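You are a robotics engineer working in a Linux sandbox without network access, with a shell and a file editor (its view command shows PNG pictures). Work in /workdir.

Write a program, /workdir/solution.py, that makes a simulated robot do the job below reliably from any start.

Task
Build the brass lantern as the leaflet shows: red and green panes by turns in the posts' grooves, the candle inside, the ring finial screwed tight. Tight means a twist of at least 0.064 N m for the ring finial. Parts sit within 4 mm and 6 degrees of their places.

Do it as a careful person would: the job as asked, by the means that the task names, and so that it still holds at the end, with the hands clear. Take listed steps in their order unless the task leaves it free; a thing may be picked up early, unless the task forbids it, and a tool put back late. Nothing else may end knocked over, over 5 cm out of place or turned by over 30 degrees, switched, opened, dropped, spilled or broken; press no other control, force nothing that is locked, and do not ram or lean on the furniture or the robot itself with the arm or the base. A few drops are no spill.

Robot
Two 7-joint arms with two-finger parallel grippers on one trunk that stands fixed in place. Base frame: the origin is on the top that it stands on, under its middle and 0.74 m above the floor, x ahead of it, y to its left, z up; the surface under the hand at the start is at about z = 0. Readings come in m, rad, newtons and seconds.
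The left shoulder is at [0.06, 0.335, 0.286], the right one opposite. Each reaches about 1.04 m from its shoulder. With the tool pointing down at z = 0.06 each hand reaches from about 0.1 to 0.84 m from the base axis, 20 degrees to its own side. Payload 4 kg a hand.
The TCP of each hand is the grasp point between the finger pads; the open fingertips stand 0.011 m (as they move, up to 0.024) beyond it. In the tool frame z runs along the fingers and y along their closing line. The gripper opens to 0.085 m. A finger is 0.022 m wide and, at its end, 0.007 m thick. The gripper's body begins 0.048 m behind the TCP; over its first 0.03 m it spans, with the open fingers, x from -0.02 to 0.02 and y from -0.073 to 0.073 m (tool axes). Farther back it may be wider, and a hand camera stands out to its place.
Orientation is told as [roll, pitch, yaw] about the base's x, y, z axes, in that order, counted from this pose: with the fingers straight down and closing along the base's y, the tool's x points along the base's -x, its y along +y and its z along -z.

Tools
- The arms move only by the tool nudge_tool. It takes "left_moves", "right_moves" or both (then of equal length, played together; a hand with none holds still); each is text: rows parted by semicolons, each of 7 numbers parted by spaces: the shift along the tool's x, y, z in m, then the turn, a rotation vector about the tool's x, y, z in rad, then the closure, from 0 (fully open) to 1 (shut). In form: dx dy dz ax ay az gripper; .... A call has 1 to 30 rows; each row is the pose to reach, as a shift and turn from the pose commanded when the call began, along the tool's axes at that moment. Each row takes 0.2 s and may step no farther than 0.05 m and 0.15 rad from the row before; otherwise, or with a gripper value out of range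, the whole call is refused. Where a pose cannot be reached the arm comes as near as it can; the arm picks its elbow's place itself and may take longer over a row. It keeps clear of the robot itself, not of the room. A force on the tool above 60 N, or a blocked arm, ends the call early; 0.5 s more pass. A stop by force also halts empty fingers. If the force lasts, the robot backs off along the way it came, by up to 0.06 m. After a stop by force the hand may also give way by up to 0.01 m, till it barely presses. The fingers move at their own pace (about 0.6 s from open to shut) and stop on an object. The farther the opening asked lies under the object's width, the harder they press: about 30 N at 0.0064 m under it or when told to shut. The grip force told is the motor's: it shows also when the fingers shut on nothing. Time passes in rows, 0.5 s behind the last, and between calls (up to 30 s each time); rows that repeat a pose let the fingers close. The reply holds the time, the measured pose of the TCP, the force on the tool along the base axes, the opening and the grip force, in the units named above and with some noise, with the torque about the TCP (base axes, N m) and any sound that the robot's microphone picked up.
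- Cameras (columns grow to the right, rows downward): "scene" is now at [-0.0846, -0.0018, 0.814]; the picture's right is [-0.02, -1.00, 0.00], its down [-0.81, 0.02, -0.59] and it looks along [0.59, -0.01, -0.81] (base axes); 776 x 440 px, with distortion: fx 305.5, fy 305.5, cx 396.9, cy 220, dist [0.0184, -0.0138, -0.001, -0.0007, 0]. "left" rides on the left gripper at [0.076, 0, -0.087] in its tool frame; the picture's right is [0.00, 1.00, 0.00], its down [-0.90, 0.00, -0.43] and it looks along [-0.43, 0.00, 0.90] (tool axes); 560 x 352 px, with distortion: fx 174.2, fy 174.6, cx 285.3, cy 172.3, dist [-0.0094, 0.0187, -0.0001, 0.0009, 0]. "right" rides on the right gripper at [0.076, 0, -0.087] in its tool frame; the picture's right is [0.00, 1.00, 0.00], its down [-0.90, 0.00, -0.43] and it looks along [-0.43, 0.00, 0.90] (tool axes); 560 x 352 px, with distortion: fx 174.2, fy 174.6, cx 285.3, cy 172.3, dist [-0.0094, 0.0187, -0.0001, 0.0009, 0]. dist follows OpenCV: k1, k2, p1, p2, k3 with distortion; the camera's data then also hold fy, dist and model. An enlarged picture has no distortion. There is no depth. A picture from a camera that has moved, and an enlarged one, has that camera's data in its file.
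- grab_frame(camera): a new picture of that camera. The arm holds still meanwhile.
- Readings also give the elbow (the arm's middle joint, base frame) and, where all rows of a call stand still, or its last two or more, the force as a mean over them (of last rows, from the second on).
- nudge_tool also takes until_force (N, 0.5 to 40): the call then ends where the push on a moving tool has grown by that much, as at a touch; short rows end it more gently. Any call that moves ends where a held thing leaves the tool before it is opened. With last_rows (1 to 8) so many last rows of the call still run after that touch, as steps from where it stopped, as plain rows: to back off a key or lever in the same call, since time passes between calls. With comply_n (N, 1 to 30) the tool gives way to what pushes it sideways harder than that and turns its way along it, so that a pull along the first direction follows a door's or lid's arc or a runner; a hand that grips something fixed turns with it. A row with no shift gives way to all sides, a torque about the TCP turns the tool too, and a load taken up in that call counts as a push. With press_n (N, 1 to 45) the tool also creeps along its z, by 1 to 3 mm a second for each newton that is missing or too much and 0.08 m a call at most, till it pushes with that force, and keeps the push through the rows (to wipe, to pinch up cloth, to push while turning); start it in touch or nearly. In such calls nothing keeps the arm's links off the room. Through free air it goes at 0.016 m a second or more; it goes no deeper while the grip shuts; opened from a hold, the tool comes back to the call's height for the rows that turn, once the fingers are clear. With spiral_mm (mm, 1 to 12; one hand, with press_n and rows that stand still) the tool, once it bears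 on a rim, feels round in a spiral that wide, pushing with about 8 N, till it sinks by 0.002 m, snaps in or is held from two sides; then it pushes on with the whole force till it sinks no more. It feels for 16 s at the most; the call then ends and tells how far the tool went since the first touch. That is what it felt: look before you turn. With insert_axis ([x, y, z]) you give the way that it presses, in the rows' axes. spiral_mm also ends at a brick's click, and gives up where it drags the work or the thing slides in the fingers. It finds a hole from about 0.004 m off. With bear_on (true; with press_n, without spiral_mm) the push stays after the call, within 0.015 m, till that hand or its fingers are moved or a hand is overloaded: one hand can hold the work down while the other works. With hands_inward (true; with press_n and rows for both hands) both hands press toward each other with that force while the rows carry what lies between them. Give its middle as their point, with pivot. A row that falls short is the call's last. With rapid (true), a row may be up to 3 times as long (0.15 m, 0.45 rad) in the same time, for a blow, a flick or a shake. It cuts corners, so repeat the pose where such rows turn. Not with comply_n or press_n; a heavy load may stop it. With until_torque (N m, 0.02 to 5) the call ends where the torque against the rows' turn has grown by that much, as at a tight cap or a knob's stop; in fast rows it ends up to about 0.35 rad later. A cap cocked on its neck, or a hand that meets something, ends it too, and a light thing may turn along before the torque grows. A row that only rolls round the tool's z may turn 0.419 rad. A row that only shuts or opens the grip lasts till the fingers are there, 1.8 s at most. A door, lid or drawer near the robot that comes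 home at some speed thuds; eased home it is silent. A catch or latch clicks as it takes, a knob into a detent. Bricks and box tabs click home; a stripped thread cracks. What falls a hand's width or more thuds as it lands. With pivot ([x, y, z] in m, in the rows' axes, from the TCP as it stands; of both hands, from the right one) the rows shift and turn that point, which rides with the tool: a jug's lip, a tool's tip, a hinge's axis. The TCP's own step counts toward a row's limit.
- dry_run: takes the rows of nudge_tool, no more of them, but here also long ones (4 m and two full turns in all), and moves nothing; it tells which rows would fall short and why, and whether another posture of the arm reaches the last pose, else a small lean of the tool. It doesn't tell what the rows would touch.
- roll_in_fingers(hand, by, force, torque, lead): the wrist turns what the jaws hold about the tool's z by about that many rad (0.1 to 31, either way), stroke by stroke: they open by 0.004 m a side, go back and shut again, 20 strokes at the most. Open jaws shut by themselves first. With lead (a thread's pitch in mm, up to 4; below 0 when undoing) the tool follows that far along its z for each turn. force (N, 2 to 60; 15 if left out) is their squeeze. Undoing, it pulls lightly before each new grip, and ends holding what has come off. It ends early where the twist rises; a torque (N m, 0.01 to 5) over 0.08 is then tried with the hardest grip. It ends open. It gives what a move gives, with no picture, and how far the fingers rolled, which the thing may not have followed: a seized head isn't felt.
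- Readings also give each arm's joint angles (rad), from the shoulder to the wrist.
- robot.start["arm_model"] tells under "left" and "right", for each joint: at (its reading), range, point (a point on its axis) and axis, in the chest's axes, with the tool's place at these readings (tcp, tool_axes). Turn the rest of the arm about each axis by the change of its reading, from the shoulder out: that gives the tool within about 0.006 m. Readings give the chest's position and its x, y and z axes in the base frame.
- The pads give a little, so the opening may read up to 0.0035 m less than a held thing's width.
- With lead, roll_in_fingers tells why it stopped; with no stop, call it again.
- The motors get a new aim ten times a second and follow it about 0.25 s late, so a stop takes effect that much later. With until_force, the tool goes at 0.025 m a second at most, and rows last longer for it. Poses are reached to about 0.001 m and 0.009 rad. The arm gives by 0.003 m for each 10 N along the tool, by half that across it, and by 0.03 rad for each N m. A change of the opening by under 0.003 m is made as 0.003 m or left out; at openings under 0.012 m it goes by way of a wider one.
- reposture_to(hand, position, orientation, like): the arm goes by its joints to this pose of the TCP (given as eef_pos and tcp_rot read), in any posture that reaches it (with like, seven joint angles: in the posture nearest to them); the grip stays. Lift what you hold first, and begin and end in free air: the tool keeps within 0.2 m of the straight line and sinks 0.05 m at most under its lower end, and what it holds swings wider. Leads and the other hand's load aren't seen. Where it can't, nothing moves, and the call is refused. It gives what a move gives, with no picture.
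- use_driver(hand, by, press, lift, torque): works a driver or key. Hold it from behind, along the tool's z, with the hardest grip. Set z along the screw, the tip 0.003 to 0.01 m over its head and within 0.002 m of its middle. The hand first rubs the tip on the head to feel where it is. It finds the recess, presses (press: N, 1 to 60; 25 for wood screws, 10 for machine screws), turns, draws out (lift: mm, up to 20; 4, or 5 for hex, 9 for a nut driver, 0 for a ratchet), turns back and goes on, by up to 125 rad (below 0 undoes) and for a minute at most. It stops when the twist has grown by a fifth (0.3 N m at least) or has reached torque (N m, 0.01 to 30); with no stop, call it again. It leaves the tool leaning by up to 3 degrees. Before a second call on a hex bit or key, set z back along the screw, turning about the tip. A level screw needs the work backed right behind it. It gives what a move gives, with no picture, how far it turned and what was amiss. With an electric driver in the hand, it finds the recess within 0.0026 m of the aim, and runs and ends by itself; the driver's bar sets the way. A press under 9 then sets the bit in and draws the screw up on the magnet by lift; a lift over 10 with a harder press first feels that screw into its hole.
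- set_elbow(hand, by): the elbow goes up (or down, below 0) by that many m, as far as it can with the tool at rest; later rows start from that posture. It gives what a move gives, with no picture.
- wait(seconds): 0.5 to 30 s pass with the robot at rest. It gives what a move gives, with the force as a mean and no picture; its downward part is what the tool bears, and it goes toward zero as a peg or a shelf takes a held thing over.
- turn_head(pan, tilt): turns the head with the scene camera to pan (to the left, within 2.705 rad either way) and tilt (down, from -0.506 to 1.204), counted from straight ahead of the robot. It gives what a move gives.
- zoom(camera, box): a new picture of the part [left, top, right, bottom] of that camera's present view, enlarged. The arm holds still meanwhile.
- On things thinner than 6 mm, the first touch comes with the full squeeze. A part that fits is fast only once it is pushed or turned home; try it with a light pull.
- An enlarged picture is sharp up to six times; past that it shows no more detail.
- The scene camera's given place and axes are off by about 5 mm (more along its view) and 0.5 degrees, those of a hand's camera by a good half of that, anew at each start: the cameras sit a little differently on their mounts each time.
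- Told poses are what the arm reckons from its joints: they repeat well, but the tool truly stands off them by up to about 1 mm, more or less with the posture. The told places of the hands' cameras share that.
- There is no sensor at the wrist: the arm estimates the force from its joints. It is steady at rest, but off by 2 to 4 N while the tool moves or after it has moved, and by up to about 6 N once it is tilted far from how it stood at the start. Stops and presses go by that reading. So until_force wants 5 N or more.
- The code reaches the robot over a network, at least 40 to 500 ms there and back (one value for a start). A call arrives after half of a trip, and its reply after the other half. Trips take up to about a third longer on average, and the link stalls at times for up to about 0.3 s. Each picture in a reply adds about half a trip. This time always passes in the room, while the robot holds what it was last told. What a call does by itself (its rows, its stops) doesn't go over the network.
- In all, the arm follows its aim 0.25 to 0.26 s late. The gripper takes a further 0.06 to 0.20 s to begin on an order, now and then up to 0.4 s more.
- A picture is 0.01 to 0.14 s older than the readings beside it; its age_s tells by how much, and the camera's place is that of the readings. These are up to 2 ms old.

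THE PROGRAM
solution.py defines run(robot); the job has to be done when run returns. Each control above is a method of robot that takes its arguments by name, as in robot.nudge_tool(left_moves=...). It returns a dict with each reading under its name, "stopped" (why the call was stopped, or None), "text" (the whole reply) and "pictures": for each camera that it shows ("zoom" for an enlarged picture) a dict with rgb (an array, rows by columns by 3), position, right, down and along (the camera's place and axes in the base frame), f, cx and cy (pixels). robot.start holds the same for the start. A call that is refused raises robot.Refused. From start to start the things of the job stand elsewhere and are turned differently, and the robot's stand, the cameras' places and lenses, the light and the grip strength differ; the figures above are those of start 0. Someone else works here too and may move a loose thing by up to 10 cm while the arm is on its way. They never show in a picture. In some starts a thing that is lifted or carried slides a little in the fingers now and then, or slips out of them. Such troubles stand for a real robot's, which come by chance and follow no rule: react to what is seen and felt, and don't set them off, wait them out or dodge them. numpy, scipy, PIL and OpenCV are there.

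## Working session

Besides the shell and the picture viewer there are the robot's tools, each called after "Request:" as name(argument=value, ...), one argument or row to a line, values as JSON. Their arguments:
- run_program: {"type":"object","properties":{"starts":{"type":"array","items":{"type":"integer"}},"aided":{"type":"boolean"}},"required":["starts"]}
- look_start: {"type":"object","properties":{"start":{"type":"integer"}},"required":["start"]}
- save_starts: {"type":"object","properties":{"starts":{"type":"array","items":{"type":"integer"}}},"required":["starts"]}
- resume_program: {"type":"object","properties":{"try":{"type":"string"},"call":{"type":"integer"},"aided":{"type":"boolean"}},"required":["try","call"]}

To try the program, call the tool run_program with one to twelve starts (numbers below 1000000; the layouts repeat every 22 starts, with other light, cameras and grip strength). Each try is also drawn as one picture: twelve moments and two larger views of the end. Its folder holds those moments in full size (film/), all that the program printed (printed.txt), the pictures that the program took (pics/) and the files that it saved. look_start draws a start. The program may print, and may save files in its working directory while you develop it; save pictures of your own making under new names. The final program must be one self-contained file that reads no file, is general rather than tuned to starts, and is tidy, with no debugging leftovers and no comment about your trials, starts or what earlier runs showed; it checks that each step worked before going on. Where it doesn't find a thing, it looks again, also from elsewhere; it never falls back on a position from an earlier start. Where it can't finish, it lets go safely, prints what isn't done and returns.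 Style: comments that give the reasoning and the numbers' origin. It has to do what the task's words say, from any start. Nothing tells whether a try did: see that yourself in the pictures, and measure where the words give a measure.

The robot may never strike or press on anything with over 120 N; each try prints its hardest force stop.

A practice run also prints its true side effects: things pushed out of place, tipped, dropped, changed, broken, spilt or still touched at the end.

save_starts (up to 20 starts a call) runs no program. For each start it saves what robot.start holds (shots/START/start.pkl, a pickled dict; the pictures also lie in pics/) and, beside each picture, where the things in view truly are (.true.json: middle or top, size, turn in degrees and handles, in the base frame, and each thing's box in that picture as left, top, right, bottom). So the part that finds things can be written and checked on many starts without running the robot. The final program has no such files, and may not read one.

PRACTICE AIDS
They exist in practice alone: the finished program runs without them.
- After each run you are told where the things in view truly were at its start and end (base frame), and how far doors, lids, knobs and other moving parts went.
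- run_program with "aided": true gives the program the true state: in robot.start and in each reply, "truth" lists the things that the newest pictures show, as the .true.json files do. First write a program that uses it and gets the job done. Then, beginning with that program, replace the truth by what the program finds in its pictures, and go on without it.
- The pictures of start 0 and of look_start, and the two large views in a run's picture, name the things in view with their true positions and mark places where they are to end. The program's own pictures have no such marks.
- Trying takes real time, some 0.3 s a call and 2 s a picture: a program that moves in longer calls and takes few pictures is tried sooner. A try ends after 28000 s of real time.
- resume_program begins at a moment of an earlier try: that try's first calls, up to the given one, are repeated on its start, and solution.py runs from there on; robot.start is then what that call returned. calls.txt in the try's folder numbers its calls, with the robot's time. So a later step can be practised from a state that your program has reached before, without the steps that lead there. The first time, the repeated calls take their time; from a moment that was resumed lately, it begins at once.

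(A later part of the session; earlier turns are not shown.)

```bash
cd /workdir; cat dev/src/e_job* | sed -n 1,420p
```

```text
# ------------------------------------------------------------------------------------- parts

def spun(poses, period, step):
    return [turn(angle) @ T for T in poses for angle in np.arange(0, period - 1e-6, step)]


def turned(T, pivot, rotations):
    """The pose turned about a point by each of the rotation vectors."""
    return [pose(pivot, rotation) @ pose(-pivot) @ T for rotation in rotations]


def spun_on_axis(poses, step):
    return [T @ turn(angle) for T in poses for angle in np.arange(0, 2 * PI, step)]


def apart(shape, A, B):
    return norm(apply(A, shape.middle) - apply(B, shape.middle))


def gape(width):
    """How far the fingers open for a fallen part. For a pane's 50 mm that is less than the ribs' length of 60."""
    return min(width + (0.008 if width > 0.03 else 0.015), OPEN)


def lying(radius, middle):
    """On its side, with its top toward +x and its own x upward."""
    return pose((0, 0, radius), (0, PI / 2, 0)) @ lift(-middle) @ turn(PI)


def lies(T):
    return tilt_of(T) > 1


def face_up(T):
    """The pose rolled about its axis to have its x upward, like `lying`."""
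    return T @ turn(np.arctan2(T[2, 1], T[2, 0]))


def askew(T):
    """In its rack a post leans by 4 degrees at most, a pane by 6."""
    return tilt_of(T) > np.radians(10)


def prop_of(T):
    """What a pane leans on may be hidden under it: it is a pane in its slot, 108 mm high and pushed over."""
    toward = unit(T[:3, 2] * (1, 1, 0))
    touch = apply(T, min(0.1, (0.106 - T[2, 3]) / T[2, 2]) * UP) + 0.003 * toward
    return pose(touch, 0.1 * np.cross(UP, toward)) @ turn(yaw_of(T)) @ lift(0.008 - touch[2])


def toppled(shape, tilts, rolls, heights):
    """The shape rolled about its axis and tilted (degrees), over the origin, with its lowest corner at the heights."""
    poses = [pose(rotation=(0, tilt, 0)) @ turn(roll) for tilt, roll in np.radians(list(product(tilts, rolls)))]
    return [pose((*-apply(T, shape.middle)[:2], height - apply(T, shape.corners)[:, 2].min())) @ T
            for T, height in product(poses, heights)]


def ends(part, T):
    """The pose, and the pose end for end."""
    return [T, T @ pose(part.shape.top, (PI, 0, 0))]


def from_above(height, count, x=0.0, first=0.0):
    return [tool((x, 0, height), first + k * 2 * PI / count) for k in range(count)]


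class Part:
    """A kind of part: how to spot it and how to take it.

    `rests` pairs the shapes to search for with the poses in which it comes, `falls` with those in
    which it may lie after a fall. A fit on it scores at least `least`, which is three quarters of
    its usual score. The fingers, open by `opening`, take it from above at one of the `grasps`,
    where it is `width` wide. It enters its seat by `depth`. A short one that lies on its side is
    taken at its `waist`, so far from its foot.
    """

    def __init__(self, shape, rests, falls=(), least=0, grasps=(), width=0, opening=OPEN, depth=0, waist=0):
        self.shape, self.name, self.rests, self.falls = shape, shape.name, list(rests), list(falls)
        self.least, self.grasps, self.width, self.opening = least, grasps, width, opening
        self.depth, self.waist = depth, waist
        self.racked = shape.top[2] > 0.09  # posts and panes cannot stand by themselves

    def side_grasp(self, angle, roll=0.0, lower=0.0):
        """For the part as `lying` has it: the tool at that angle to its axis, the camera toward its top.

        It may be rolled about the axis and lie lower than the waist. The fingertips' lowest corner
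        stays 1.5 mm above what a round part lies on.
        """
        droop = 0.011 * abs(np.cos(angle)) + (self.width / 2 + 0.0125) * abs(np.sin(roll))
        beyond = (self.width / 2 - 0.0015 - droop) / np.sin(angle)
        return turn(roll) @ tool((self.waist - lower) * UP, 0, (0, angle, 0)) @ lift(beyond - finger_reach(self.width))

    def side_grasps(self):
        """All of them, as (extra price, grasp); the less usual ones are for getting it out of a corner."""
        leans = (0, PI / 2, 0), (0.4, SLANT, 0), (0.4, PI - SLANT, 0), (1.5, PI / 2, 0.3), (1.5, PI / 2, -0.3)
        lowers = np.arange(0, self.waist - 0.01, 0.014)
        return [(extra + 20 * lower, self.side_grasp(angle, roll, lower) @ turn(spin))
                for (extra, angle, roll), lower, spin in product(leans, lowers, (0, PI))]


# Loose parts lie on the table or on a tray 8 mm high, or lean on a tray's edge; so the search is 4 mm up.
HALFWAY = lift(0.004)
BASE_PART = Part(BASE, [(BASE, spun([lift(0)], SIXTH, PI / 45))])
CUP_PART = Part(CUP, [(CUP, [HALFWAY] + spun([pose((0, 0, 0.006), (0.35, 0, 0))], 2 * PI, PI / 4))],
                [(CUP, spun([HALFWAY @ lying(0.015, 0.014)], 2 * PI, PI / 9))], 0.54,
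                from_above(0.036, 24), width=0.030, opening=0.052, depth=0.008, waist=0.017)
CANDLE_PART = Part(CANDLE, [(draw_top("candle", "wax", ring(10.5, 61.5), 0), [HALFWAY]),
                            (CANDLE, spun([HALFWAY @ lying(0.0105, 0.03)], PI, PI / 18))], [], 0.6,
                   from_above(0.064, 24), width=0.021, opening=0.042, depth=0.0223, waist=0.04)
# A fallen post or pane may lean on its fellows, or lie across the holders and ribs, which are 14 mm high.
TILTS, HEIGHTS = (14, 23, 32, 43, 55, 67, 79, 90), (0.005, 0.017)
POST_FALLS = spun(toppled(ROD, TILTS, [0], HEIGHTS), 2 * PI, PI / 24)
POST_PART = Part(POST, [(POST, spun([lift(0.009)], 2 * PI, PI / 9))], [(ROD, POST_FALLS)], 0.45,
                 from_above(0.117, 2, -0.0016, PI / 2), width=0.0156, opening=0.034, depth=0.013)
# Rolled by 90 degrees a pane rests on its lower edge, otherwise on a corner or, lying, on a long edge.
PANE_FALLS = [T for tilts, rolls, heights in (((6,) + TILTS, [90], HEIGHTS), (TILTS[-3:], (68, 112), HEIGHTS),
                                              ([90], (0, 22, 45), HEIGHTS), (TILTS[1:5], (0, 30, 60, 120, 150), [0.01]))
              for T in toppled(PANES["red"], tilts, rolls, heights)]
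PANE_PARTS = [Part(shape, [(draw_pane(colour, False), spun([lift(0.008)], PI, PI / 24))],
                   [(draw_pane(colour, False), spun(PANE_FALLS, 2 * PI, PI / 24))], 0.6,
                   from_above(0.105, 2), width=0.0032, opening=0.020, depth=0.104)
              for colour, shape in PANES.items()]
# A falling crown that clips something may come to lean on it, either way up.
CROWN_FALLS = (spun(toppled(CROWN, (15, 30, 150, 165), (0, 20, 40), [0.004]), 2 * PI, PI / 12)
               + spun(toppled(CROWN, [180], [0], [0.004]), SIXTH, PI / 45))
CROWN_PART = Part(CROWN, [(CROWN, spun([HALFWAY], SIXTH, PI / 45))], [(CROWN, CROWN_FALLS)], 0.45,
                  from_above(0.029, 6), width=0.080, depth=0.010)
ROOF_PART = Part(ROOF, [(ROOF, spun([HALFWAY], SIXTH, PI / 30))], [], 0.4,
                 from_above(0.083, 6), width=0.0225, opening=0.042, depth=0.0133)
FINIAL_PART = Part(FINIAL, [(draw_finial(True), spun([HALFWAY], PI, PI / 8) + spun(
    [HALFWAY @ lying(0.0139, 0.02) @ turn(roll) for roll in (0, -1, 1)], 2 * PI, PI / 9))], [], 0.45,
                   from_above(0.035, 24), width=0.0278, opening=0.050, depth=0.012, waist=0.02)

GOOD = 0.38  # a fit on the right thing scores 0.45 to 0.9, one on chance edges about 0.3
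CLEAR = 0.54  # in a survey, folds of cloth and the leaflet's drawings score up to about this
BY_CHANCE = 0.06  # a freer fit always gains a little; to count, it must gain more than this
HOVER = 0.015  # a held part waits so far over its seat, in case it has slid down in the fingers
TWIST = 0.15  # N m: the 0.064 asked for, and room for the 0.05 by which the wrist's reading strays
SLANT = np.radians(65)  # a lying part is stood up with the tool 25 degrees off upright, then 25 off level

# The leaflet faces the parts. Its foot is 0.33 m ahead at most, and it leans toward the robot by 30 degrees.
EASEL = grid((0.25, 0.11), 0.012, ((0, 1, 0), (-0.5, 0, 0.866))) + (0.275, 0, 0.095)

# How far a thing may be from where it is thought to be: three shifts, then three turns.
FIXED = (1e-5,) * 6
ON_TABLE = (0.005, 0.005, 0.0002, 0.002, 0.002, 0.03)
IN_RACK = (0.01, 0.01, 0.0005, 0.01, 0.01, 0.2)
LOOSE = (0.01, 0.01, 0.005, 0.2, 0.2, 0.2)
IN_SEAT = (0.002, 0.002, 0.001, 0.02, 0.02, 0.05)
HELD_FAST = (0.0005, 0.0008, 0.0005, 0.005, 0.005, 0.01)
HELD_SLID = (0.004, 0.001, 0.004, 0.01, 0.04, 0.02)
HELD_ANYHOW = (0.004, 0.002, 0.004, 0.02, 0.1, 0.2)
HELD_TOUCHED = (0.005, 0.001, 0.0005, 0.005, 0.008, 0.01)


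class Piece:
    """A place in the lantern: the part for it, its seat on the base, and the pieces that form the seat."""

    def __init__(self, part, seat, bearers=()):
        self.part, self.shape, self.seat, self.bearers = part, part.shape, seat, bearers
        self.T = seat  # where it was last seen, on the base
        self.done = False


def leaflet():
    """The pieces in the leaflet's order. The sockets lie 62 mm from the base's middle."""
    cup = Piece(CUP_PART, lift(0.012))
    candle = Piece(CANDLE_PART, lift(0.018), [cup])
    posts = [Piece(POST_PART, turn(k * SIXTH) @ pose((0.062, 0, 0.013))) for k in range(6)]
    between = pose((0.062 * np.cos(PI / 6), 0, 0.026)) @ turn(PI / 2)
    panes = [Piece(PANE_PARTS[k % 2], turn((k + 0.5) * SIXTH) @ between, [posts[k], posts[(k + 1) % 6]])
             for k in range(6)]
    crown = Piece(CROWN_PART, lift(0.120), posts)
    roof = Piece(ROOF_PART, lift(0.134), [crown])
    return [cup, candle, *posts, *panes, crown, roof, Piece(FINIAL_PART, lift(0.208), [roof])]


# --------------------------------------------------------------------------------------- job

class Job:
    def __init__(self, robot):
        self.robot = robot
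        self.hands = self.left, self.right = Hand(robot, "left"), Hand(robot, "right")
        self.busy = self.left
        self.pieces = leaflet()
        self.base = {}      # its pose by hand, since the two arms' reckonings differ by 2 to 3 mm
        self.loose = {piece.part: [] for piece in self.pieces}  # by part: (score, pose) as last seen
        self.lost_at = {}   # by part: the place near which to look for it first
        self.tried = []     # the tool's poses at all grasps begun so far
        self.attempt = 0    # how often the present step has failed
        self.rejected = []  # (part, place) of finds that a closer look did not bear out
        self.holders = []   # where the posts stood
        self.slots = []     # where the panes stood
        self.home = {}      # by part: where the last one was taken from
        self.trouble = None  # what is still to be recovered from
        self.shaken = False  # whether what is built has to be looked over
        self.astray = None   # the piece that was being fetched and has not been seen in its seat
        self.tight = self.straight = False

    # ---- the hands

    def use(self, hand):
        """One hand works at a time; the other waits at its side of the table."""
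        if hand is not self.busy:
            self.park(self.busy)
        self.busy = hand
        return hand

    @staticmethod
    def park(hand):
        hand.travel(tool((0.45, 0.45 * hand.side, 0.33), PI), OPEN)

    def lantern(self, hand, without=None):
        """What is built so far as (shape, pose) in that hand's reckoning, the base first."""
        base = self.base[hand]
        return [(BASE, base)] + [(piece.shape, base @ piece.T) for piece in self.pieces
                                 if piece.done and piece is not without]

    def things(self, hand):
        return self.lantern(hand) + [(part.shape, T) for part, finds in self.loose.items() for _, T in finds]

    def obstacles(self, hand):
        things = self.things(hand) + [(HOLDER, T) for T in self.holders]
        return np.vstack([apply(T, np.vstack([shape.points[::3], shape.corners])) for shape, T in things] + [EASEL])

    @staticmethod
    def room(T, opening, obstacles):
        """How near the tool comes to anything; its body gets 8 mm of margin."""
        own = apply(inv(T), obstacles)
        return min(WRIST.clearance(own) - 0.008, draw_fingers(round(opening / MM)).clearance(own))

    def close_in(self, hand, aim, opening):
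        """Travels to 3 cm short of a grasp on a fallen part, warily if there may be no room for it."""
        hand.travel(aim @ lift(-0.03), opening, wary=self.room(aim, opening, self.obstacles(hand)) < 0.004)

    def cost(self, hand, T, opening, obstacles):
        """The strain of a pose, and more for coming near other things or for having been tried before.

        Each mm under 12 mm of room counts 0.1, each under 2 mm counts 1.
        """
        room = self.room(T, opening, obstacles)
        tries = sum(norm((T - U)[:3, 3]) < 0.012 and norm((T - U)[:3, :3]) < 0.25 for U in self.tried)
        return hand.strain(T) + 100 * max(0.012 - room, 0) + 900 * max(0.002 - room, 0) + 0.4 * tries ** 2

    # ---- finding

    def survey(self, x, y):
        """Two pictures of the table round that place from 13 cm apart; gives them and the places in them."""
        hand = self.busy
        corners = [(x + dx, y + dy, 0.02) for dx in (-0.215, 0.2) for dy in (-0.22, 0.22)]
        views = []
        for dx, dy in sorted(((0.02, -0.06), (-0.03, 0.06)), key=lambda d: abs(y + d[1] - hand.T[1, 3])):
            hand.travel(hand.drawn_in(tool((x + dx, y + dy, 0.33), PI)))
            views.append(hand.look(corners, 0))
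        return views, grid((0.2, 0.24), 0.003) + (x, y, 0)

    def look_round(self, place, height, points):
        """Pictures of the points from three sides, so that a thing is seen edge on in one of them at most."""
        hand, views = self.busy, []
        overs = [hand.drawn_in(tool(place * (1, 1, 0) + height * UP, yaw * hand.side) @ pose((0.02, 0, 0)))
                 for yaw in (PI / 6, 5 * PI / 6, 9 * PI / 6)]
        for over in overs[::-1 if hand.winding(hand.T)[0] * hand.side > 0 else 1]:
            hand.travel(over, OPEN)
            views.append(hand.look(points, 0))
        return views

    def doubt(self, part, T):
        """A place counts less for each time that a closer look found nothing there, and where the leaflet stands."""
        middle = apply(T, part.shape.middle)
        misses = sum(other is part and norm(middle - place) < 0.015 for other, place in self.rejected)
        return 0.1 * misses ** 2 + 0.12 * (middle[0] < 0.33 and abs(middle[1]) < 0.3)

    def spot(self, views, shifts, part, rests, count):
        """The likeliest poses of a part in a survey's pictures as (score, pose), `count` of them at most."""
        finds = [(score - self.doubt(part, T), T) for shape, poses in rests
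                 for score, T in search(views, shape, poses, shifts, 0.003, 12 * count, coloured=0.5)]
        kept = []
        for score, T in sorted(finds, key=lambda f: -f[0]):
            if score > 0.42 and all(apart(part.shape, T, U) > 0.027 for _, U in kept):
                kept.append((score, T))
        note("survey", part.name, [(round(float(s), 2), show(T)) for s, T in kept[:count + 1]])
        return kept[:count]

    def wanted(self, part):
        """How many of that kind are neither built in nor known to lie somewhere."""
        return sum(piece.part is part for piece in self.undone()) - len(self.loose[part])

    def find_parts(self, x, y, parts, fallen=False):
        """Surveys round that place and notes where the parts are; what is known is left out of the search."""
        hand = self.use(self.left if y > 0 else self.right)
        views, shifts = self.survey(x, y)
        for part in parts:
            self.loose[part] = []
            for view, (shape, T) in product(views, self.things(hand)):
                view.ignore(shape, T)
            self.loose[part] = self.spot(views, shifts, part, part.rests + part.falls * fallen, self.wanted(part))
            self.lost_at[part] = np.array([x, y, 0])
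            for _, T in self.loose[part]: mark(views, part.shape, T)

    def sort_out(self, x, y, parts):
        """Finds the posts, or the panes, within 17 cm of that place, whether they stand, lean or lie.

        The clearest is taken first and uses up its edges, so that none is made up of two others' edges.
        Most will stand as they stood, so those poses are tried too, and standing counts a little extra.
        """
        hand, place = self.use(self.left if y > 0 else self.right), np.array([x, y, 0])
        views = self.look_round(place, 0.28, place + ring(0.17, 0.03))
        known = [(part, (part.falls if askew(T) else part.rests)[0][0], U)
                 for part in parts for _, T in self.loose[part] if norm(T[:3, 3] - place) < 0.17
                 for U in turned(T, T[:3, 3], grid((0.11, 0), 0.05, T[:3, :2].T))]
        for part in parts:
            self.loose[part] = [(score, T) for score, T in self.loose[part] if norm(T[:3, 3] - place) >= 0.17]
        for view, part in product(views, parts):
            view.count_glare(part.shape.colour)
        for view, (shape, T) in product(views, self.things(hand)):
            view.ignore(shape, T)

        def finds(kinds, coloured):
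            return [(part, shape, T) for part, [(shape, poses)] in kinds if self.wanted(part)
                    for _, T in search(views, shape, poses, grid(0.17, 0.003) + place, 0.003, 80, coloured)]

        def score(find, grain=0.002):
            part, shape, T = find
            twin = any(apart(shape, T, U) < 0.008 for _, U in self.loose[part])
            return agreement(views, shape, T, grain) - self.doubt(part, T) - twin + BY_CHANCE * (not askew(T))

        falls = known + finds([(part, part.falls) for part in parts], 0.45)
        # A standing pane is seen at a glancing angle, and then shows little of its colour.
        while pool := finds([(part, part.rests) for part in parts], 0.2) + [f for f in falls if self.wanted(f[0])]:
            part, shape, T = best = max(((part, shape, refine(views, shape, T, LOOSE, (2, 1.4, 1, 0.7))[1])
                                         for part, shape, T in sorted(pool, key=lambda f: -score(f, 0.003))[:8]),
                                        key=score)
            note("sorted", part.name, round(score(best), 2), "mid", (apply(T, shape.middle) * 1000).round(1), T[:3, 2].round(2))
            if score(best) < 0.5:  # true ones score 0.55 to 0.9, and what is left of their edges up to 0.45
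                return
            mark(views, shape, T)
            self.loose[part].append((max(score(best), CLEAR), T))
            for view in views:
                view.explain(shape, T)

    def look_for(self, part):
        """Looks where the part was lost, then to either side of that, then nearer to the robot."""
        x, y = np.clip(self.lost_at[part][:2], (0.47, -0.35), (0.56, 0.35))
        side = np.sign(y)
        self.loose[part] = [(score, T) for score, T in self.loose[part] if score >= CLEAR]
        for x, y in ((x, y), (0.53, y - 0.2 * side), (0.55, y + 0.15 * side), (0.38, 0.38 * side), (0.36, 0.1 * side),
                     (0.53, y - 0.5 * side), (0.38, -0.38 * side)):
            if part.racked:
                self.sort_out(x, y, PANE_PARTS if part in PANE_PARTS else [part])
            else:
                self.find_parts(x, y, [part], fallen=True)
            if self.loose[part]:
                return
        raise Trouble(f"no {part.name} is to be seen")

    def find_base(self):
        """The base's rough pose, turned as it was before if it has been seen before."""
        for y in (0.0, 0.15 * self.busy.side, -0.1 * self.busy.side):
            views, shifts = self.survey(0.55, y)
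            for _, T in self.spot(views, shifts, BASE_PART, BASE_PART.rests, 1):
                return alike(BASE, T, next(iter(self.base.values()), T))
        raise Trouble("the base is not to be seen")

    @staticmethod
    def see_base(hand, rough):
        """A close picture of the base; gives it and the base's pose as that picture has it.

        The base may be 15 mm and 2 degrees off, and the camera 15 mm along its view, which is
        three times the error that is to be expected of it.
        """
        view = hand.look(apply(rough, BASE.corners), 0.015)
        poses = [pose(nearer * view.T[:3, 2]) @ rough @ turn(angle)
                 for nearer, angle in product(np.linspace(-0.015, 0.015, 11), np.linspace(-0.04, 0.04, 5))]
        score, T = locate([view], BASE, rough, poses, grid(0.015, 0.0015), (0.015, 0.015, 0.015, 0.01, 0.01, 0.05))
        note("cal", round(score, 2), show(T))
        if score < GOOD:
            raise Trouble("the base is not where it was seen")
        return view, T

    def follow_base(self):
        """Finds the base anew after it has been moved."""
        hand, rough = self.busy, self.find_base()
        hand.travel(hand.drawn_in(tool(rough[:3, 3] + (-0.04, 0, 0.2), PI)))
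        view, T = self.see_base(hand, rough)
        _, T = refine([view], BASE, rough, (0.02, 0.02) + ON_TABLE[2:], start=T)
        self.move_base(hand, T)

    def move_base(self, hand, T):
        """Notes the base's pose. A change of up to 2 mm is that arm's own error; a greater one is a true move."""
        moved = T @ inv(self.base[hand])
        if norm((T - self.base[hand])[:3, 3]) > 0.002:
            self.base = {hand: moved @ base for hand, base in self.base.items()}
            for piece in self.pieces:  # one that was seen since then has the move in its own pose
                piece.T[:2, 3] = piece.seat[:2, 3]
        self.base[hand] = T

    def calibrate(self, hand, rough):
        """Finds how the hand's camera truly sits, and the base, from pictures all round the base."""
        views, seen = [], []
        for shift, yaw in (((0, 0.1 * hand.side, 0.2), PI), ((0, -0.1 * hand.side, 0.2), PI), ((0, 0, 0.09), 1.4 * PI),
                           ((0, 0, 0.09), PI), ((0, 0, 0.09), 0.6 * PI), ((0.03, 0, 0.15), 0.12 * PI)):
            (hand.go if views else hand.travel)(hand.drawn_in(tool(rough[:3, 3] + shift, yaw * hand.side)))
            view, T = self.see_base(hand, rough)
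            views.append(view)
            seen.append(inv(view.T) @ T)
        # The unknowns are the base's pose and the camera's, which sits about 3 mm (more along its view)
        # and 0.3 degrees off its told place; the bounds are twice that.
        sigma = np.array([0.01, 0.01, 0.00002, 0.002, 0.002, 0.05, 0.006, 0.006, 0.01, 0.01, 0.01, 0.01])
        marks = hexagon(0.055, 0.02)

        def model(x, view):
            return inv(view.told @ pose(x[6:9], x[9:])) @ rough @ pose(x[:3], x[3:6])

        def misses(z):
            return np.concatenate([2 * (view.pixels(apply(model(z * sigma, view), marks))
                                        - view.pixels(apply(T, marks))).ravel() for view, T in zip(views, seen)] + [z])

        x = least_squares(misses, np.zeros(12), loss="soft_l1").x * sigma
        x, score = fit(views, BASE, model, sigma, (0.4, 0.3, 0.3), x)
```

```bash
cd /workdir; sed -n 420,860p dev/src/e_job.py
```

```text
        x, score = fit(views, BASE, model, sigma, (0.4, 0.3, 0.3), x)
        note("calibrated", hand.name, round(score, 2), (x * 1000).round(1), show(rough @ pose(x[:3], x[3:6])))
        if score < GOOD:
            raise Trouble("the pictures of the base do not agree")
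        hand.fix, self.base[hand] = pose(x[6:9], x[9:]), rough @ pose(x[:3], x[3:6])

    @staticmethod
    def settle(views, part, T, reach=0.006):
        """The best fit near a pose, as (score, pose); a lying part is also tried end for end."""
        shape, middle = part.shape, apply(T, part.shape.middle)
        turns = np.outer(np.linspace(-0.2, 0.2, 9), UP)
        if lies(T):
            poses = turned(T, middle, np.vstack([turns, turns + PI * UP]))
        elif part is POST_PART:  # from afar it does not show which way a post faces
            poses = spun_on_axis([T], 0.1)
        else:
            poses = turned(T, middle, turns if shape.period else grid(0.2, 0.2))
        racked = part.racked and len(views) == 1
        if len(views) > 1:
            poses = [lift(h) @ U for U in poses for h in (-0.004, 0, 0.004)]
        finds = search(views, shape, poses, grid(reach, 0.0015), 0.0015)
        score, T = max((refine(views, shape, U, IN_RACK if racked else LOOSE) for _, U in finds), key=lambda f: f[0])
        if racked:  # it may lean in its rack, and a grip that forced it upright would shove the light tray
            leans = grid((0.22, 0) if part in PANE_PARTS else 0.14, 0.027, T[:3, :2].T)
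            finds = search(views, shape, turned(T, apply(T, shape.top), leans), grid(0.003, 0.0015), 0.0015)
            leaning, U = max((refine(views, shape, U, IN_RACK) for _, U in finds), key=lambda f: f[0])
            note("leaning", round(score, 2), round(leaning, 2), T[:3, 2].round(2), U[:3, 2].round(2))
            if leaning > score + BY_CHANCE:
                return leaning, U
        return score, T

    def believe(self, view, part, T):
        """Makes sure that the picture shows the part's edges and its colour at that pose."""
        score, _ = refine([view], part.shape, T, FIXED, (0.4,))
        outline = view.pixels(view.edges(part.shape, inv(view.T) @ T)[1])
        tint = view.sample(view.tint(part.shape.colour), outline).mean() if len(outline) else 0
        note("believe", part.name, round(score, 2), "tint", round(float(tint), 2), show(T), T[:3, 2].round(2))
        mark([view], part.shape, T)
        if score < part.least * (0.8 if part.racked else 1) or tint < 0.3:  # its fellows may hide some of it
            self.rejected.append((part, apply(T, part.shape.middle)))
            raise Trouble(f"the {part.name} is not where it was seen")

    def recognise(self, hand, part, T, yaw):
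        """A closer picture from beside a short part tells how it lies; gives its pose and the view."""
        place = apply(T, part.shape.middle) * (1, 1, 0)
        high = tool(place + 0.19 * UP, yaw)
        sides = [high @ pose(shift) for shift in ((-0.08, 0, 0), (-0.03, 0.09, 0), (-0.03, -0.09, 0))]
        hand.travel(min(sides, key=lambda U: max(norm(hand.stretch(U)), 0.67)), part.opening)
        view = hand.look(apply(T, part.shape.corners), 0.03)
        finds = [find for shape, poses in part.falls * (part is CUP_PART) + part.rests for flat in (False, True)
                 for find in search([view], shape, [U for U in poses if lies(U) == flat],
                                    grid(0.024, 0.003) + place, 0.003, 2, coloured=0.5)]
        _, T = max((self.settle([view], part, U) for _, U in finds), key=lambda f: f[0], default=(0, T))
        self.believe(view, part, T)
        return T, view

    def measure(self, hand, part, T, yaw, views):
        """Goes close over the part and adds a last picture to the views; gives the part's pose."""
        shape = part.shape
        top = apply(T, shape.middle) + 0.02 * UP if lies(T) else apply(T, shape.top)
        over, obstacles = tool(top + 0.045 * UP, yaw), self.obstacles(hand)
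        while over[2, 3] < hand.skyline + 0.02 and self.room(over, part.opening, obstacles) < 0:
            over = lift(0.01) @ over
        if views:
            hand.go(raised(over, hand.T), over)
        else:
            hand.travel(over, part.opening)
        views.append(hand.look(apply(T, shape.corners), 0.015))
        _, T = self.settle(views, part, T, 0.006 if len(views) > 1 else 0.012)
        # The last picture must bear it out alone, since the part may just have been moved.
        self.believe(views[-1], part, T)
        return T

    def study(self, hand, part, T):
        """Two close pictures of a short part that may lie on its side, from a side with room; gives its pose."""
        obstacles, place = self.obstacles(hand), apply(T, part.shape.middle) + 0.06 * UP

        def best(yaws):
            return min(yaws, key=lambda yaw: self.cost(hand, tool(place, yaw), part.opening, obstacles))

        yaw = best(np.arange(12) * PI / 6)
        T, view = self.recognise(hand, part, T, yaw)
        views = [view]
        if part is not CUP_PART or not lies(T):
            return self.measure(hand, part, T, yaw, views)
        # A lying cup looks alike both ways, so the camera has to face one of its ends.
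        T = self.measure(hand, part, T, best(np.arctan2(T[1, 2], T[0, 2]) + np.array([0, PI])), views)
        near, far = sorted(ends(part, T), key=lambda U: norm(apply(U, CUP.top) - views[-1].T[:3, 3]))
        rim = refine(views[-1:], MOUTH, near, HELD_FAST, (0.4, 0.3))[0]
        note("rim", round(rim, 2))
        return near if rim > 0.5 else far  # a rim scores about 0.7, the bare bottom up to 0.35

    def study_fallen(self, hand, part, T):
        """Close pictures of a post, pane or crown that may lean or lie; gives its pose.

        Where it is along its length, which end of a post is its foot and which way it faces show only
        now; so does which way up the crown is, and how it leans.
        """
        middle = apply(T, part.shape.middle)
        around = np.vstack([apply(T @ lift(along), part.shape.corners) for along in (-0.02, 0.02)])
        views = self.look_round(middle, 0.2, np.vstack([around, middle + ring(0.04 if part.racked else 0.1, 0)]))
        shape, poses = part.rests[0][0], [T]
        shifts = grid((0.021, 0.008), 0.0015, (T[:3, 2], face_up(T)[:3, 1]))
        if part is POST_PART:
            poses = spun_on_axis(ends(part, T)[:1 + lies(T)], 0.2)
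            for view in views:
                view.blockers += [(shape, U) for _, U in self.loose[part]]
        elif part is CROWN_PART:
            for view in views:
                view.blockers += self.lantern(hand)
            places = grid(0.027, 0.003) + middle * (1, 1, 0)
            finds = search(views, shape, part.rests[0][1] + CROWN_FALLS, places, 0.003, 2)
            poses = [lift(h) @ V for _, U in finds for V in turned(U, apply(U, shape.middle), grid(0.22, 0.07))
                     for h in (-0.004, 0, 0.004)]
            shifts = grid(0.006, 0.002)
        score, T = max((refine(views, shape, U, LOOSE, (2, 1.4, 1, 0.7, 0.5, 0.4))
                        for _, U in search(views, shape, poses, shifts, 0.002, 12)), key=lambda f: f[0])
        note("fallen", part.name, round(score, 2), "mid", (apply(T, shape.middle) * 1000).round(1), T[:3, 2].round(2), T[:3, 0].round(2))
        mark(views, shape, T)
        if score < part.least * (0.8 if part is POST_PART else 1):  # a post may lie half hidden
            self.rejected.append((part, middle))
            raise Trouble(f"the {part.name} is not where it fell")
        return T

    # ---- taking

    @staticmethod
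    def shut(hand, part, T, width, play=0.002):
        """Grips the part at T and checks the grip by its width, which the soft pads make up to 3.5 mm less."""
        opening = hand.opening
        hand.grip(0)
        note("gripped", hand.width, show(hand.T))
        if not max(width - 0.0015 - play, 0.0015) < hand.width < width + play:
            hand.grip(opening)
            raise Trouble(f"the fingers missed the {part.name}")
        hand.load = Load(part, inv(hand.T) @ T, hand.width, T)

    def take(self, hand, part, T, grasp):
        """Goes down over the part by feel and grips it; the fingers centre it as the grasp has it.

        A finger may come down on a tray's edge beside the part; 7.5 mm short still gives a grip.
        If it comes down on a neighbour that leans over, it goes in to one side and nudges that away.
        """
        aim = T @ grasp
        self.tried.append(aim)
        for aside in (0, 0.0065, -0.0065)[:1 + 2 * part.racked]:
            beside = aim @ pose((0, aside, 0))
            hand.go(hand.T @ lift(-0.015 * bool(aside)), beside @ lift(-0.03))
            short = (inv(hand.T) @ aim)[2, 3] if hand.feel(beside, pace=0.005) else 0
            if short < 0.0075:
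                break
        else:
            raise Trouble(f"the fingers met something on their way to the {part.name}")
        if aside:
            hand.go(aim @ lift(-short), pace=0.003)
        self.shut(hand, part, T, part.width)
        hand.load.held = lift(short) @ inv(grasp)

    def stand_up(self, hand, part, T):
        """Moves a short round part that lies on its side to a free place; gives its new pose.

        The tool takes it leaning and sets it on its foot leaning the other way. Where the arm
        cannot lean like that, it first lays the part down again, turned to a better side.
        """
        obstacles, T, opening = self.obstacles(hand), face_up(T), part.width + 0.011
        middle = np.mean([holder[:3, 3] for holder in self.holders], 0)
        # The tray reaches 0.16 m behind the posts' middle and 0.18 m to its right; beyond that is bare table.
        on_tray = product(np.linspace(0.02, 0.13, 5), np.linspace(-0.15, 0.03, 7), [0.008])
        beside = product((0.08, 0.11, 0.14, 0.17), [-0.22], [0])
        spots = [spot for spot in middle * (1, 1, 0) + [*on_tray, *beside]
                 if norm((obstacles - spot)[:, :2], axis=1).min() > 0.035]

        def cost(pose_of_part, grasp):
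            return self.cost(hand, pose_of_part @ grasp, opening, obstacles)

        slanted = part.side_grasp(SLANT)
        stands = [pose(spot) @ turn(heading) for spot in spots for heading in np.arange(16) * PI / 8]
        lays = [S @ lying(part.width / 2, part.waist) for S in stands if S[2, 3]]
        lays = sorted(((cost(U, slanted), U) for U in lays), key=lambda p: p[0])[:8]
        # The table counts 1 more than the tray, since cloths lie about there that are not looked for.
        stands = sorted(((cost(U, slanted) + (not U[2, 3]), U) for U in stands), key=lambda p: p[0])[:3]
        plans = [(cost(T, slanted) + price - stands[0][0], slanted, U) for price, U in stands]
        # The best place to stand it is needed either way. Laying it down first counts 2, as much as a bump.
        takes = sorted(((2 + extra + cost(T, grasp), grasp) for extra, grasp in part.side_grasps()), key=lambda p: p[0])
        plans += [min(((now + cost(U, grasp) + later, grasp, U) for later, U in lays), key=lambda p: p[0])
                  for now, grasp in takes[:8]]
        for price, grasp, goal in sorted(plans, key=lambda p: p[0]):
            note("plan", round(price, 2), grasp is slanted, show(goal), "stand", round(stands[0][0], 2))
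            if hand.reaches(T @ grasp @ lift(-0.03), goal @ grasp):
                break
        else:
            raise Trouble(f"the {part.name} lies out of reach")
        self.tried += [T @ grasp, goal @ grasp]
        self.close_in(hand, T @ grasp, opening)
        self.take(hand, part, T, grasp)
        return self.set_down(hand, goal, 0.012)

    @staticmethod
    def set_down(hand, T, height):
        """Lowers the load from that height onto a place by feel and lets go; gives the load's pose."""
        part, held = hand.load.part, hand.load.held
        goal = T @ inv(held)
        hand.hop(lift(height) @ goal, 0.005 * part.racked)
        hand.feel(lift(0.7 * height) @ goal, lift(-0.012) @ goal, pace=0.002)
        if part.racked and hand.T[2, 3] > goal[2, 3] + 0.008:  # it stands on the rim of its holder
            hand.feel_round()
            hand.feel(lift(goal[2, 3] - 0.012 - hand.T[2, 3]) @ hand.T)
        T = hand.T @ held
        note("set down", show(T))
        hand.grip(gape(hand.width))
        hand.withdraw()
        return T

    def raise_up(self, hand, part, T):
        """Stands a short part up if it lies, and makes sure of that; gives its pose."""
        for _ in range(4):
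            T = self.study(hand, part, T)
            if not lies(T):
                return T
            T = self.stand_up(hand, part, T)
        raise Trouble(f"the {part.name} does not stand up")

    @staticmethod
    def ways_up(hand, part, fallen):
        """All ways to take up a fallen post or pane, as (extra price, its pose, grasp, width, pose for handing over).

        Taken in its upper half, with the tool at up to 45 degrees to it, it can go straight into its
        seat. Taken across, it is held upright for the other hand, which for a pane is the surer way.
        A pane is taken by its edges, since what it leans or lies on is in the way, or by its faces
        if it stands on a long edge.
        """
        if part is POST_PART:
            sides = [(fallen, inv(fallen) @ face_up(fallen) @ turn(k * PI / 6), 0.02, 0.012) for k in range(12)]
        else:
            sides = [(T, turn(k * PI / 2), *((0.05, 0.004) if k % 2 else (part.width, -0.005)))
                     for T in ends(part, fallen) for k in range(4)]
        heights = (0.105,) if part is POST_PART else (0.048, 0.057, 0.066, 0.075)
        asides = (0, 0.005, -0.005) if part is POST_PART else (0, 0.004, -0.004, 0.008, -0.008)  # on pads 22 mm wide
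        for T, side, width, beyond in sides:
            def across(height, angle, spin):
                """The fingertips pass the part's axis by `beyond`; spun, the camera faces the foot."""
                grasp = tool(height * UP, 0, (0, np.radians(angle), 0)) @ turn(spin)
                return side @ grasp @ lift(beyond - finger_reach(width))

            if width > part.width:
                for height, angle, spin, aside in product(heights, (0, 15, 30, 45), (0, PI), asides):
                    extra = 0.01 * angle + 10 * (heights[-1] - height) + 40 * abs(aside) + 2 * (part in PANE_PARTS)
                    yield extra, T, across(height, angle, spin) @ pose((aside, 0, 0)), width, None
            # Held there, the tool points at the other hand. Its camera hangs 2 cm over the posts; or it
            # stands up beside the part, and then the tool must be level to leave the other hand room.
            low = product((0.022, 0.035, 0.048), ((60, PI), (75, PI), (90, PI), (90, 0)))
            high = product((0.06, 0.072)[:1 + (part is POST_PART)], ((75, PI), (90, PI)))
            for (height, (angle, spin)), heading in product([*low, *high], (0.5, 0.62, 0.38)):
                upright = pose((0.47, -0.08 * hand.side, 0.255 - height)) @ turn(heading * PI * hand.side)
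                extra = 1 + 0.01 * (90 - angle) + 5 * abs(height - 0.035) + abs(heading - 0.5) + 0.5 * (not spin)
                yield extra, T, across(height, angle, spin), width, upright @ inv(side)

    @staticmethod
    def crown_ways_up(hand, part, fallen):
        """The same for the crown. Upside down, it is pinched by its skirt, from which it hangs for the other hand."""
        if not lies(fallen):
            yield from ((0, fallen, grasp, part.width, None) for grasp in part.grasps)
            return
        hanging = pose((0.47, 0, 0.26), (PI / 2 * hand.side, 0, 0)) @ turn(PI / 2 * hand.side)
        for side, spin in product((np.arange(6) + 0.5) * SIXTH, (PI / 2, -PI / 2)):
            grasp = turn(side) @ pose((0.064, 0, 0.01 - finger_reach(0))) @ turn(spin)
            yield 0, fallen, grasp, 0.004, hanging @ turn(-side)

    def plan_rescue(self, hand, piece, fallen):
        """The cheapest way to take up a fallen part that is within reach, as (its pose, grasp, width, handing over)."""
        part, obstacles, prop, plans = piece.part, self.obstacles(hand), [], []
        if part in PANE_PARTS and not lies(fallen):
            prop = apply(prop_of(fallen), part.rests[0][0].points)
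            obstacles = np.vstack([obstacles, prop])
        for extra, T, grasp, width, goal in (self.ways_up if part.racked else self.crown_ways_up)(hand, part, fallen):
            aim = T @ grasp
            lean = norm(split(aim)[2])
            if lean > (0.7 if aim[2, 3] < 0.05 else 1):  # the hand would come down on the table
                continue
            if len(prop) and draw_fingers(round(width / MM)).clearance(apply(inv(aim), prop)) < 0.004:
                continue  # the prop would come along
            if goal is None:
                end = lift(-HOVER - min(part.depth, 0.03)) @ self.over_seat(hand, piece, inv(grasp), aim)
            else:
                end = goal @ grasp
            here = max(self.cost(hand, aim, opening, obstacles) for opening in (width, gape(width)))
            price = extra + 0.5 * lean + 3 * abs(aim[2, 1]) + here + self.cost(hand, end, width, obstacles)
            plans.append((price, end, (T, grasp, width, goal)))
        for price, end, (T, grasp, width, goal) in sorted(plans, key=lambda p: p[0])[:20]:
            note("way", round(price, 2), width, show(T @ grasp), "held", show(inv(grasp)), "end", show(end), goal is not None)
            if hand.reaches(T @ grasp @ lift(-0.03), end):
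                return T, grasp, width, goal
        self.tried += [T @ grasp for _, _, (T, grasp, _, _) in sorted(plans, key=lambda p: p[0])[:20]]
        raise Trouble(f"the {part.name} lies out of reach")

    def drag(self, hand, part, T):
        """Draws a lying post or pane 3 cm toward the most room, with the shut fingertips on its middle."""
        middle, outline = apply(T, part.shape.middle), apply(T, part.shape.points[::3])
        ribs = [apply(slot, grid((0.03, 0), 0.003)) for slot in self.slots]
        obstacles = np.vstack([self.obstacles(hand), *ribs])

        def crowding(shift):
            """Things within 3 cm count, and so does the way out of the area that is free of leaflet and cloths."""
            gaps, place = cdist(obstacles[:, :2], (outline + shift)[:, :2]).min(1), (middle + shift)[:2]
            return norm(np.maximum(0.03 - gaps, 0), 4) + 2 * norm(place - np.clip(place, (0.45, -0.35), (0.6, 0.35)))

        shift = min((apply(turn(k * PI / 8), (0.03, 0, 0)) for k in range(16)), key=crowding)
        press = min((tool(middle + finger_reach(0) * UP, k * PI / 6) for k in range(12)),
                    key=lambda U: sum(self.cost(hand, V, 0, obstacles) for V in (U, pose(shift) @ U)))
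        note("drag", (shift * 1000).round(1), show(press))
        self.close_in(hand, press, 0)
        hand.feel(lift(-0.005) @ press)
        hand.send([inv(hand.T) @ U for U in hand.path([pose(shift) @ hand.T], 0.003)], press_n=5)

    def rescue(self, hand, piece, T):
        """Takes up a part that leans or lies; a post or pane is moved instead if two tries have failed there."""
        part = piece.part
        elsewhere = [U for U in self.tried if norm(U[:3, 3] - apply(T, part.shape.middle)) > 0.06]
        if part.racked and lies(T) and len(self.tried) >= len(elsewhere) + 2:
            self.tried = elsewhere
            self.drag(hand, part, T)
            raise Trouble(f"the {part.name} had to be moved to a freer place")
        T, grasp, width, goal = self.plan_rescue(hand, piece, T)
        self.tried.append(T @ grasp)
        self.close_in(hand, T @ grasp, gape(width))
        # A flat pane has only 3 mm to hold it by, so the fingertips go on until they meet what it lies on.
        hand.feel(T @ grasp)
        if (inv(hand.T) @ T @ grasp)[2, 3] > 0.013:  # short of a post's axis, a finger would jam in its groove
            raise Trouble(f"the fingers met something on their way to the {part.name}")
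        for _ in range(3):
            with suppress(Trouble):
                self.shut(hand, part, T, width, 0.005 if part is POST_PART else 0.002)
                break
            hand.go(lift(0.0015) @ hand.T)  # they may have caught the end of a rib
        else:
            raise Trouble(f"the fingers missed the {part.name}")
        hand.load.makeshift = True
        if goal is not None:
            hand.travel(goal @ inv(hand.load.held))
            self.hand_over(hand, piece)

    def meet_upright(self, hand, piece, giver):
        """Measures a post or pane that the other hand holds, in whose grip a post rolls; gives pose and grasp."""
        part, T = piece.part, giver.T @ giver.load.held
        hand.travel(tool(apply(T, part.shape.top) + 0.05 * UP, PI / 2 * hand.side), part.opening)
        view = hand.look(apply(T, part.shape.corners), 0.015)
        rolls = turned(T, T[:3, 3], np.outer(np.arange(0, part.shape.period, PI / 24), UP))
        _, T = locate([view], part.shape, T, rolls, grid(0.009, 0.0015), (0.01, 0.01, 0.002, 0.03, 0.03, 10))
        self.believe(view, part, T)
        grasp = self.choose_grasp(hand, piece, T)
        return alike(part.shape, self.measure(hand, part, T, split(T @ grasp)[1], [view]), T), grasp

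    def meet_hanging(self, hand, piece, giver):
        """The same for the crown, which sags. The tool swings level 13 cm before it, as its camera stands out by 11."""
        part, T, obstacles, views = piece.part, giver.T @ giver.load.held, self.obstacles(hand), []
        grasp = min(part.grasps, key=lambda grasp: self.cost(hand, T @ grasp, part.opening, obstacles))
        hand.opening = part.opening
        for move, distance in ((hand.travel, 0.13), (hand.go, 0.05)):
            move(T @ grasp @ lift(-distance))
            views.append(hand.look(apply(T, part.shape.corners), 0.025))
            plane = T[:3, :2].T
            sagged = turned(T, apply(giver.T, finger_reach(0) * UP), grid(0.31, 0.05, plane))
            _, T = locate(views, part.shape, T, sagged, grid(0.008, 0.002, plane), LOOSE)
            note("hangs", round(_, 2), show(T), T[:3, 2].round(2))
        self.believe(views[-1], part, T)
        return T, grasp

    def hand_over(self, giver, piece):
        """The other hand takes over what this one holds, by one of its usual grasps."""
        part, taker = piece.part, self.left if giver is self.right else self.right
        meet = self.meet_upright if part.racked else self.meet_hanging
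        self.take(taker, part, *meet(taker, piece, giver))
        taker.load.source = self.home.get(part, giver.load.source)
        giver.grip(giver.width + 0.02)
        back = giver.T @ lift(-0.04)
        giver.go(back, pose(-0.15 * unit(back[:3, 2] * (1, 1, 0))) @ back)
        self.use(taker).go(tool(*split(taker.T)[:2]))

    def over_seat(self, hand, piece, held, T=None):
        """The tool's pose that has the part wait over its seat, turned the way that is easiest from T."""
        # Pane, crown and roof would hide their seats, so they wait beside them.
        above = lift(piece.part.depth + HOVER) @ self.seat_for(hand, piece)
        above = above @ pose((0, -0.016 * (piece.part in PANE_PARTS), 0))
        aside = pose((-0.085 * (piece.part in (CROWN_PART, ROOF_PART)), 0, 0))
        ways = [above @ turn(angle) @ inv(held) @ aside
                for angle in np.arange(0, 2 * PI - 0.01, piece.shape.period or PI / 6)]
        start = hand.winding(hand.T if T is None else T)[1]
        return min(ways, key=lambda U: hand.strain(U) + 0.05 * abs(hand.winding(U)[1] - start))

    def choose_grasp(self, hand, piece, T):
        """The grasp with most room at the part and least strain both there and at the seat."""
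        obstacles, grasps = self.obstacles(hand), piece.part.grasps
        here = [self.cost(hand, T @ grasp, piece.part.opening, obstacles)
                + 0.02 * abs(hand.winding(T @ grasp)[1] - hand.winding(hand.T)[1]) for grasp in grasps]
        both = {k: here[k] + hand.strain(self.over_seat(hand, piece, inv(grasps[k]), T @ grasps[k]))
                for k in np.argsort(here)[:4]}
        return grasps[min(both, key=both.get)]

    def grasp_yaw(self, hand, piece, T):
        return split(T @ self.choose_grasp(hand, piece, T))[1]

    def assign(self, piece):
        """Chooses the hand and the loose piece for a place; gives both.

        The hand at work goes on while it has reach to spare, and what has been tried before waits.
        What leans is in its fellows' way and comes first. What lies needs room, so it comes last,
        unless it is nearer to the lantern than to its fellows. From the fourth try on, every other
        one goes the other way round. What is in doubt comes last of all.
        """
        part, order = piece.part, -1 if self.attempt in (4, 6, 8) else 1
        fellows = [T for _, T in self.loose[part] if not lies(T)]

        def demand(hand, score, T):
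            place = apply(T, part.shape.middle) * (1, 1, 0)
            over_part = tool(place + part.shape.top + 0.055 * UP, 0)
            over_seat = lift(part.depth + HOVER) @ self.base[hand] @ piece.seat @ part.grasps[0]
            fetch, put = (norm(hand.stretch(U)) for U in (over_part, over_seat))
            reach = max(fetch, put, 0.705) + 0.02 * fetch + 0.001 * (hand is not self.busy)
            if lies(T):
                room = norm(place - self.base[hand][:3, 3]) - 0.06
                reach = fetch + order * (1 if any(norm(place - U[:3, 3]) < room for U in fellows) else -1)
            elif part.racked and askew(T):
                reach -= 0.015 * order
            tries = sum(norm((U[:3, 3] - place)[:2]) < 0.02 for U in self.tried)
            return reach + 0.005 * tries ** 2 + 50 * max(CLEAR - score, 0)

        hand, k = min(product(self.hands, range(len(self.loose[part]))),
                      key=lambda c: demand(c[0], *self.loose[part][c[1]]))
        return hand, self.loose[part].pop(k)[1]

    def pick(self, piece):
        """Ends with a piece for that place hanging upright from the busy hand."""
        part = piece.part
        if all(score < CLEAR for score, _ in self.loose[part]):
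            self.look_for(part)
        hand, T = self.assign(piece)
        self.astray, self.lost_at[part] = piece, apply(T, part.shape.middle)
        self.use(hand)
        fallen = askew(T) if part.racked else part is CROWN_PART and self.attempt
        if fallen and askew(T := self.study_fallen(hand, part, T)):
            return self.rescue(hand, piece, T)
```

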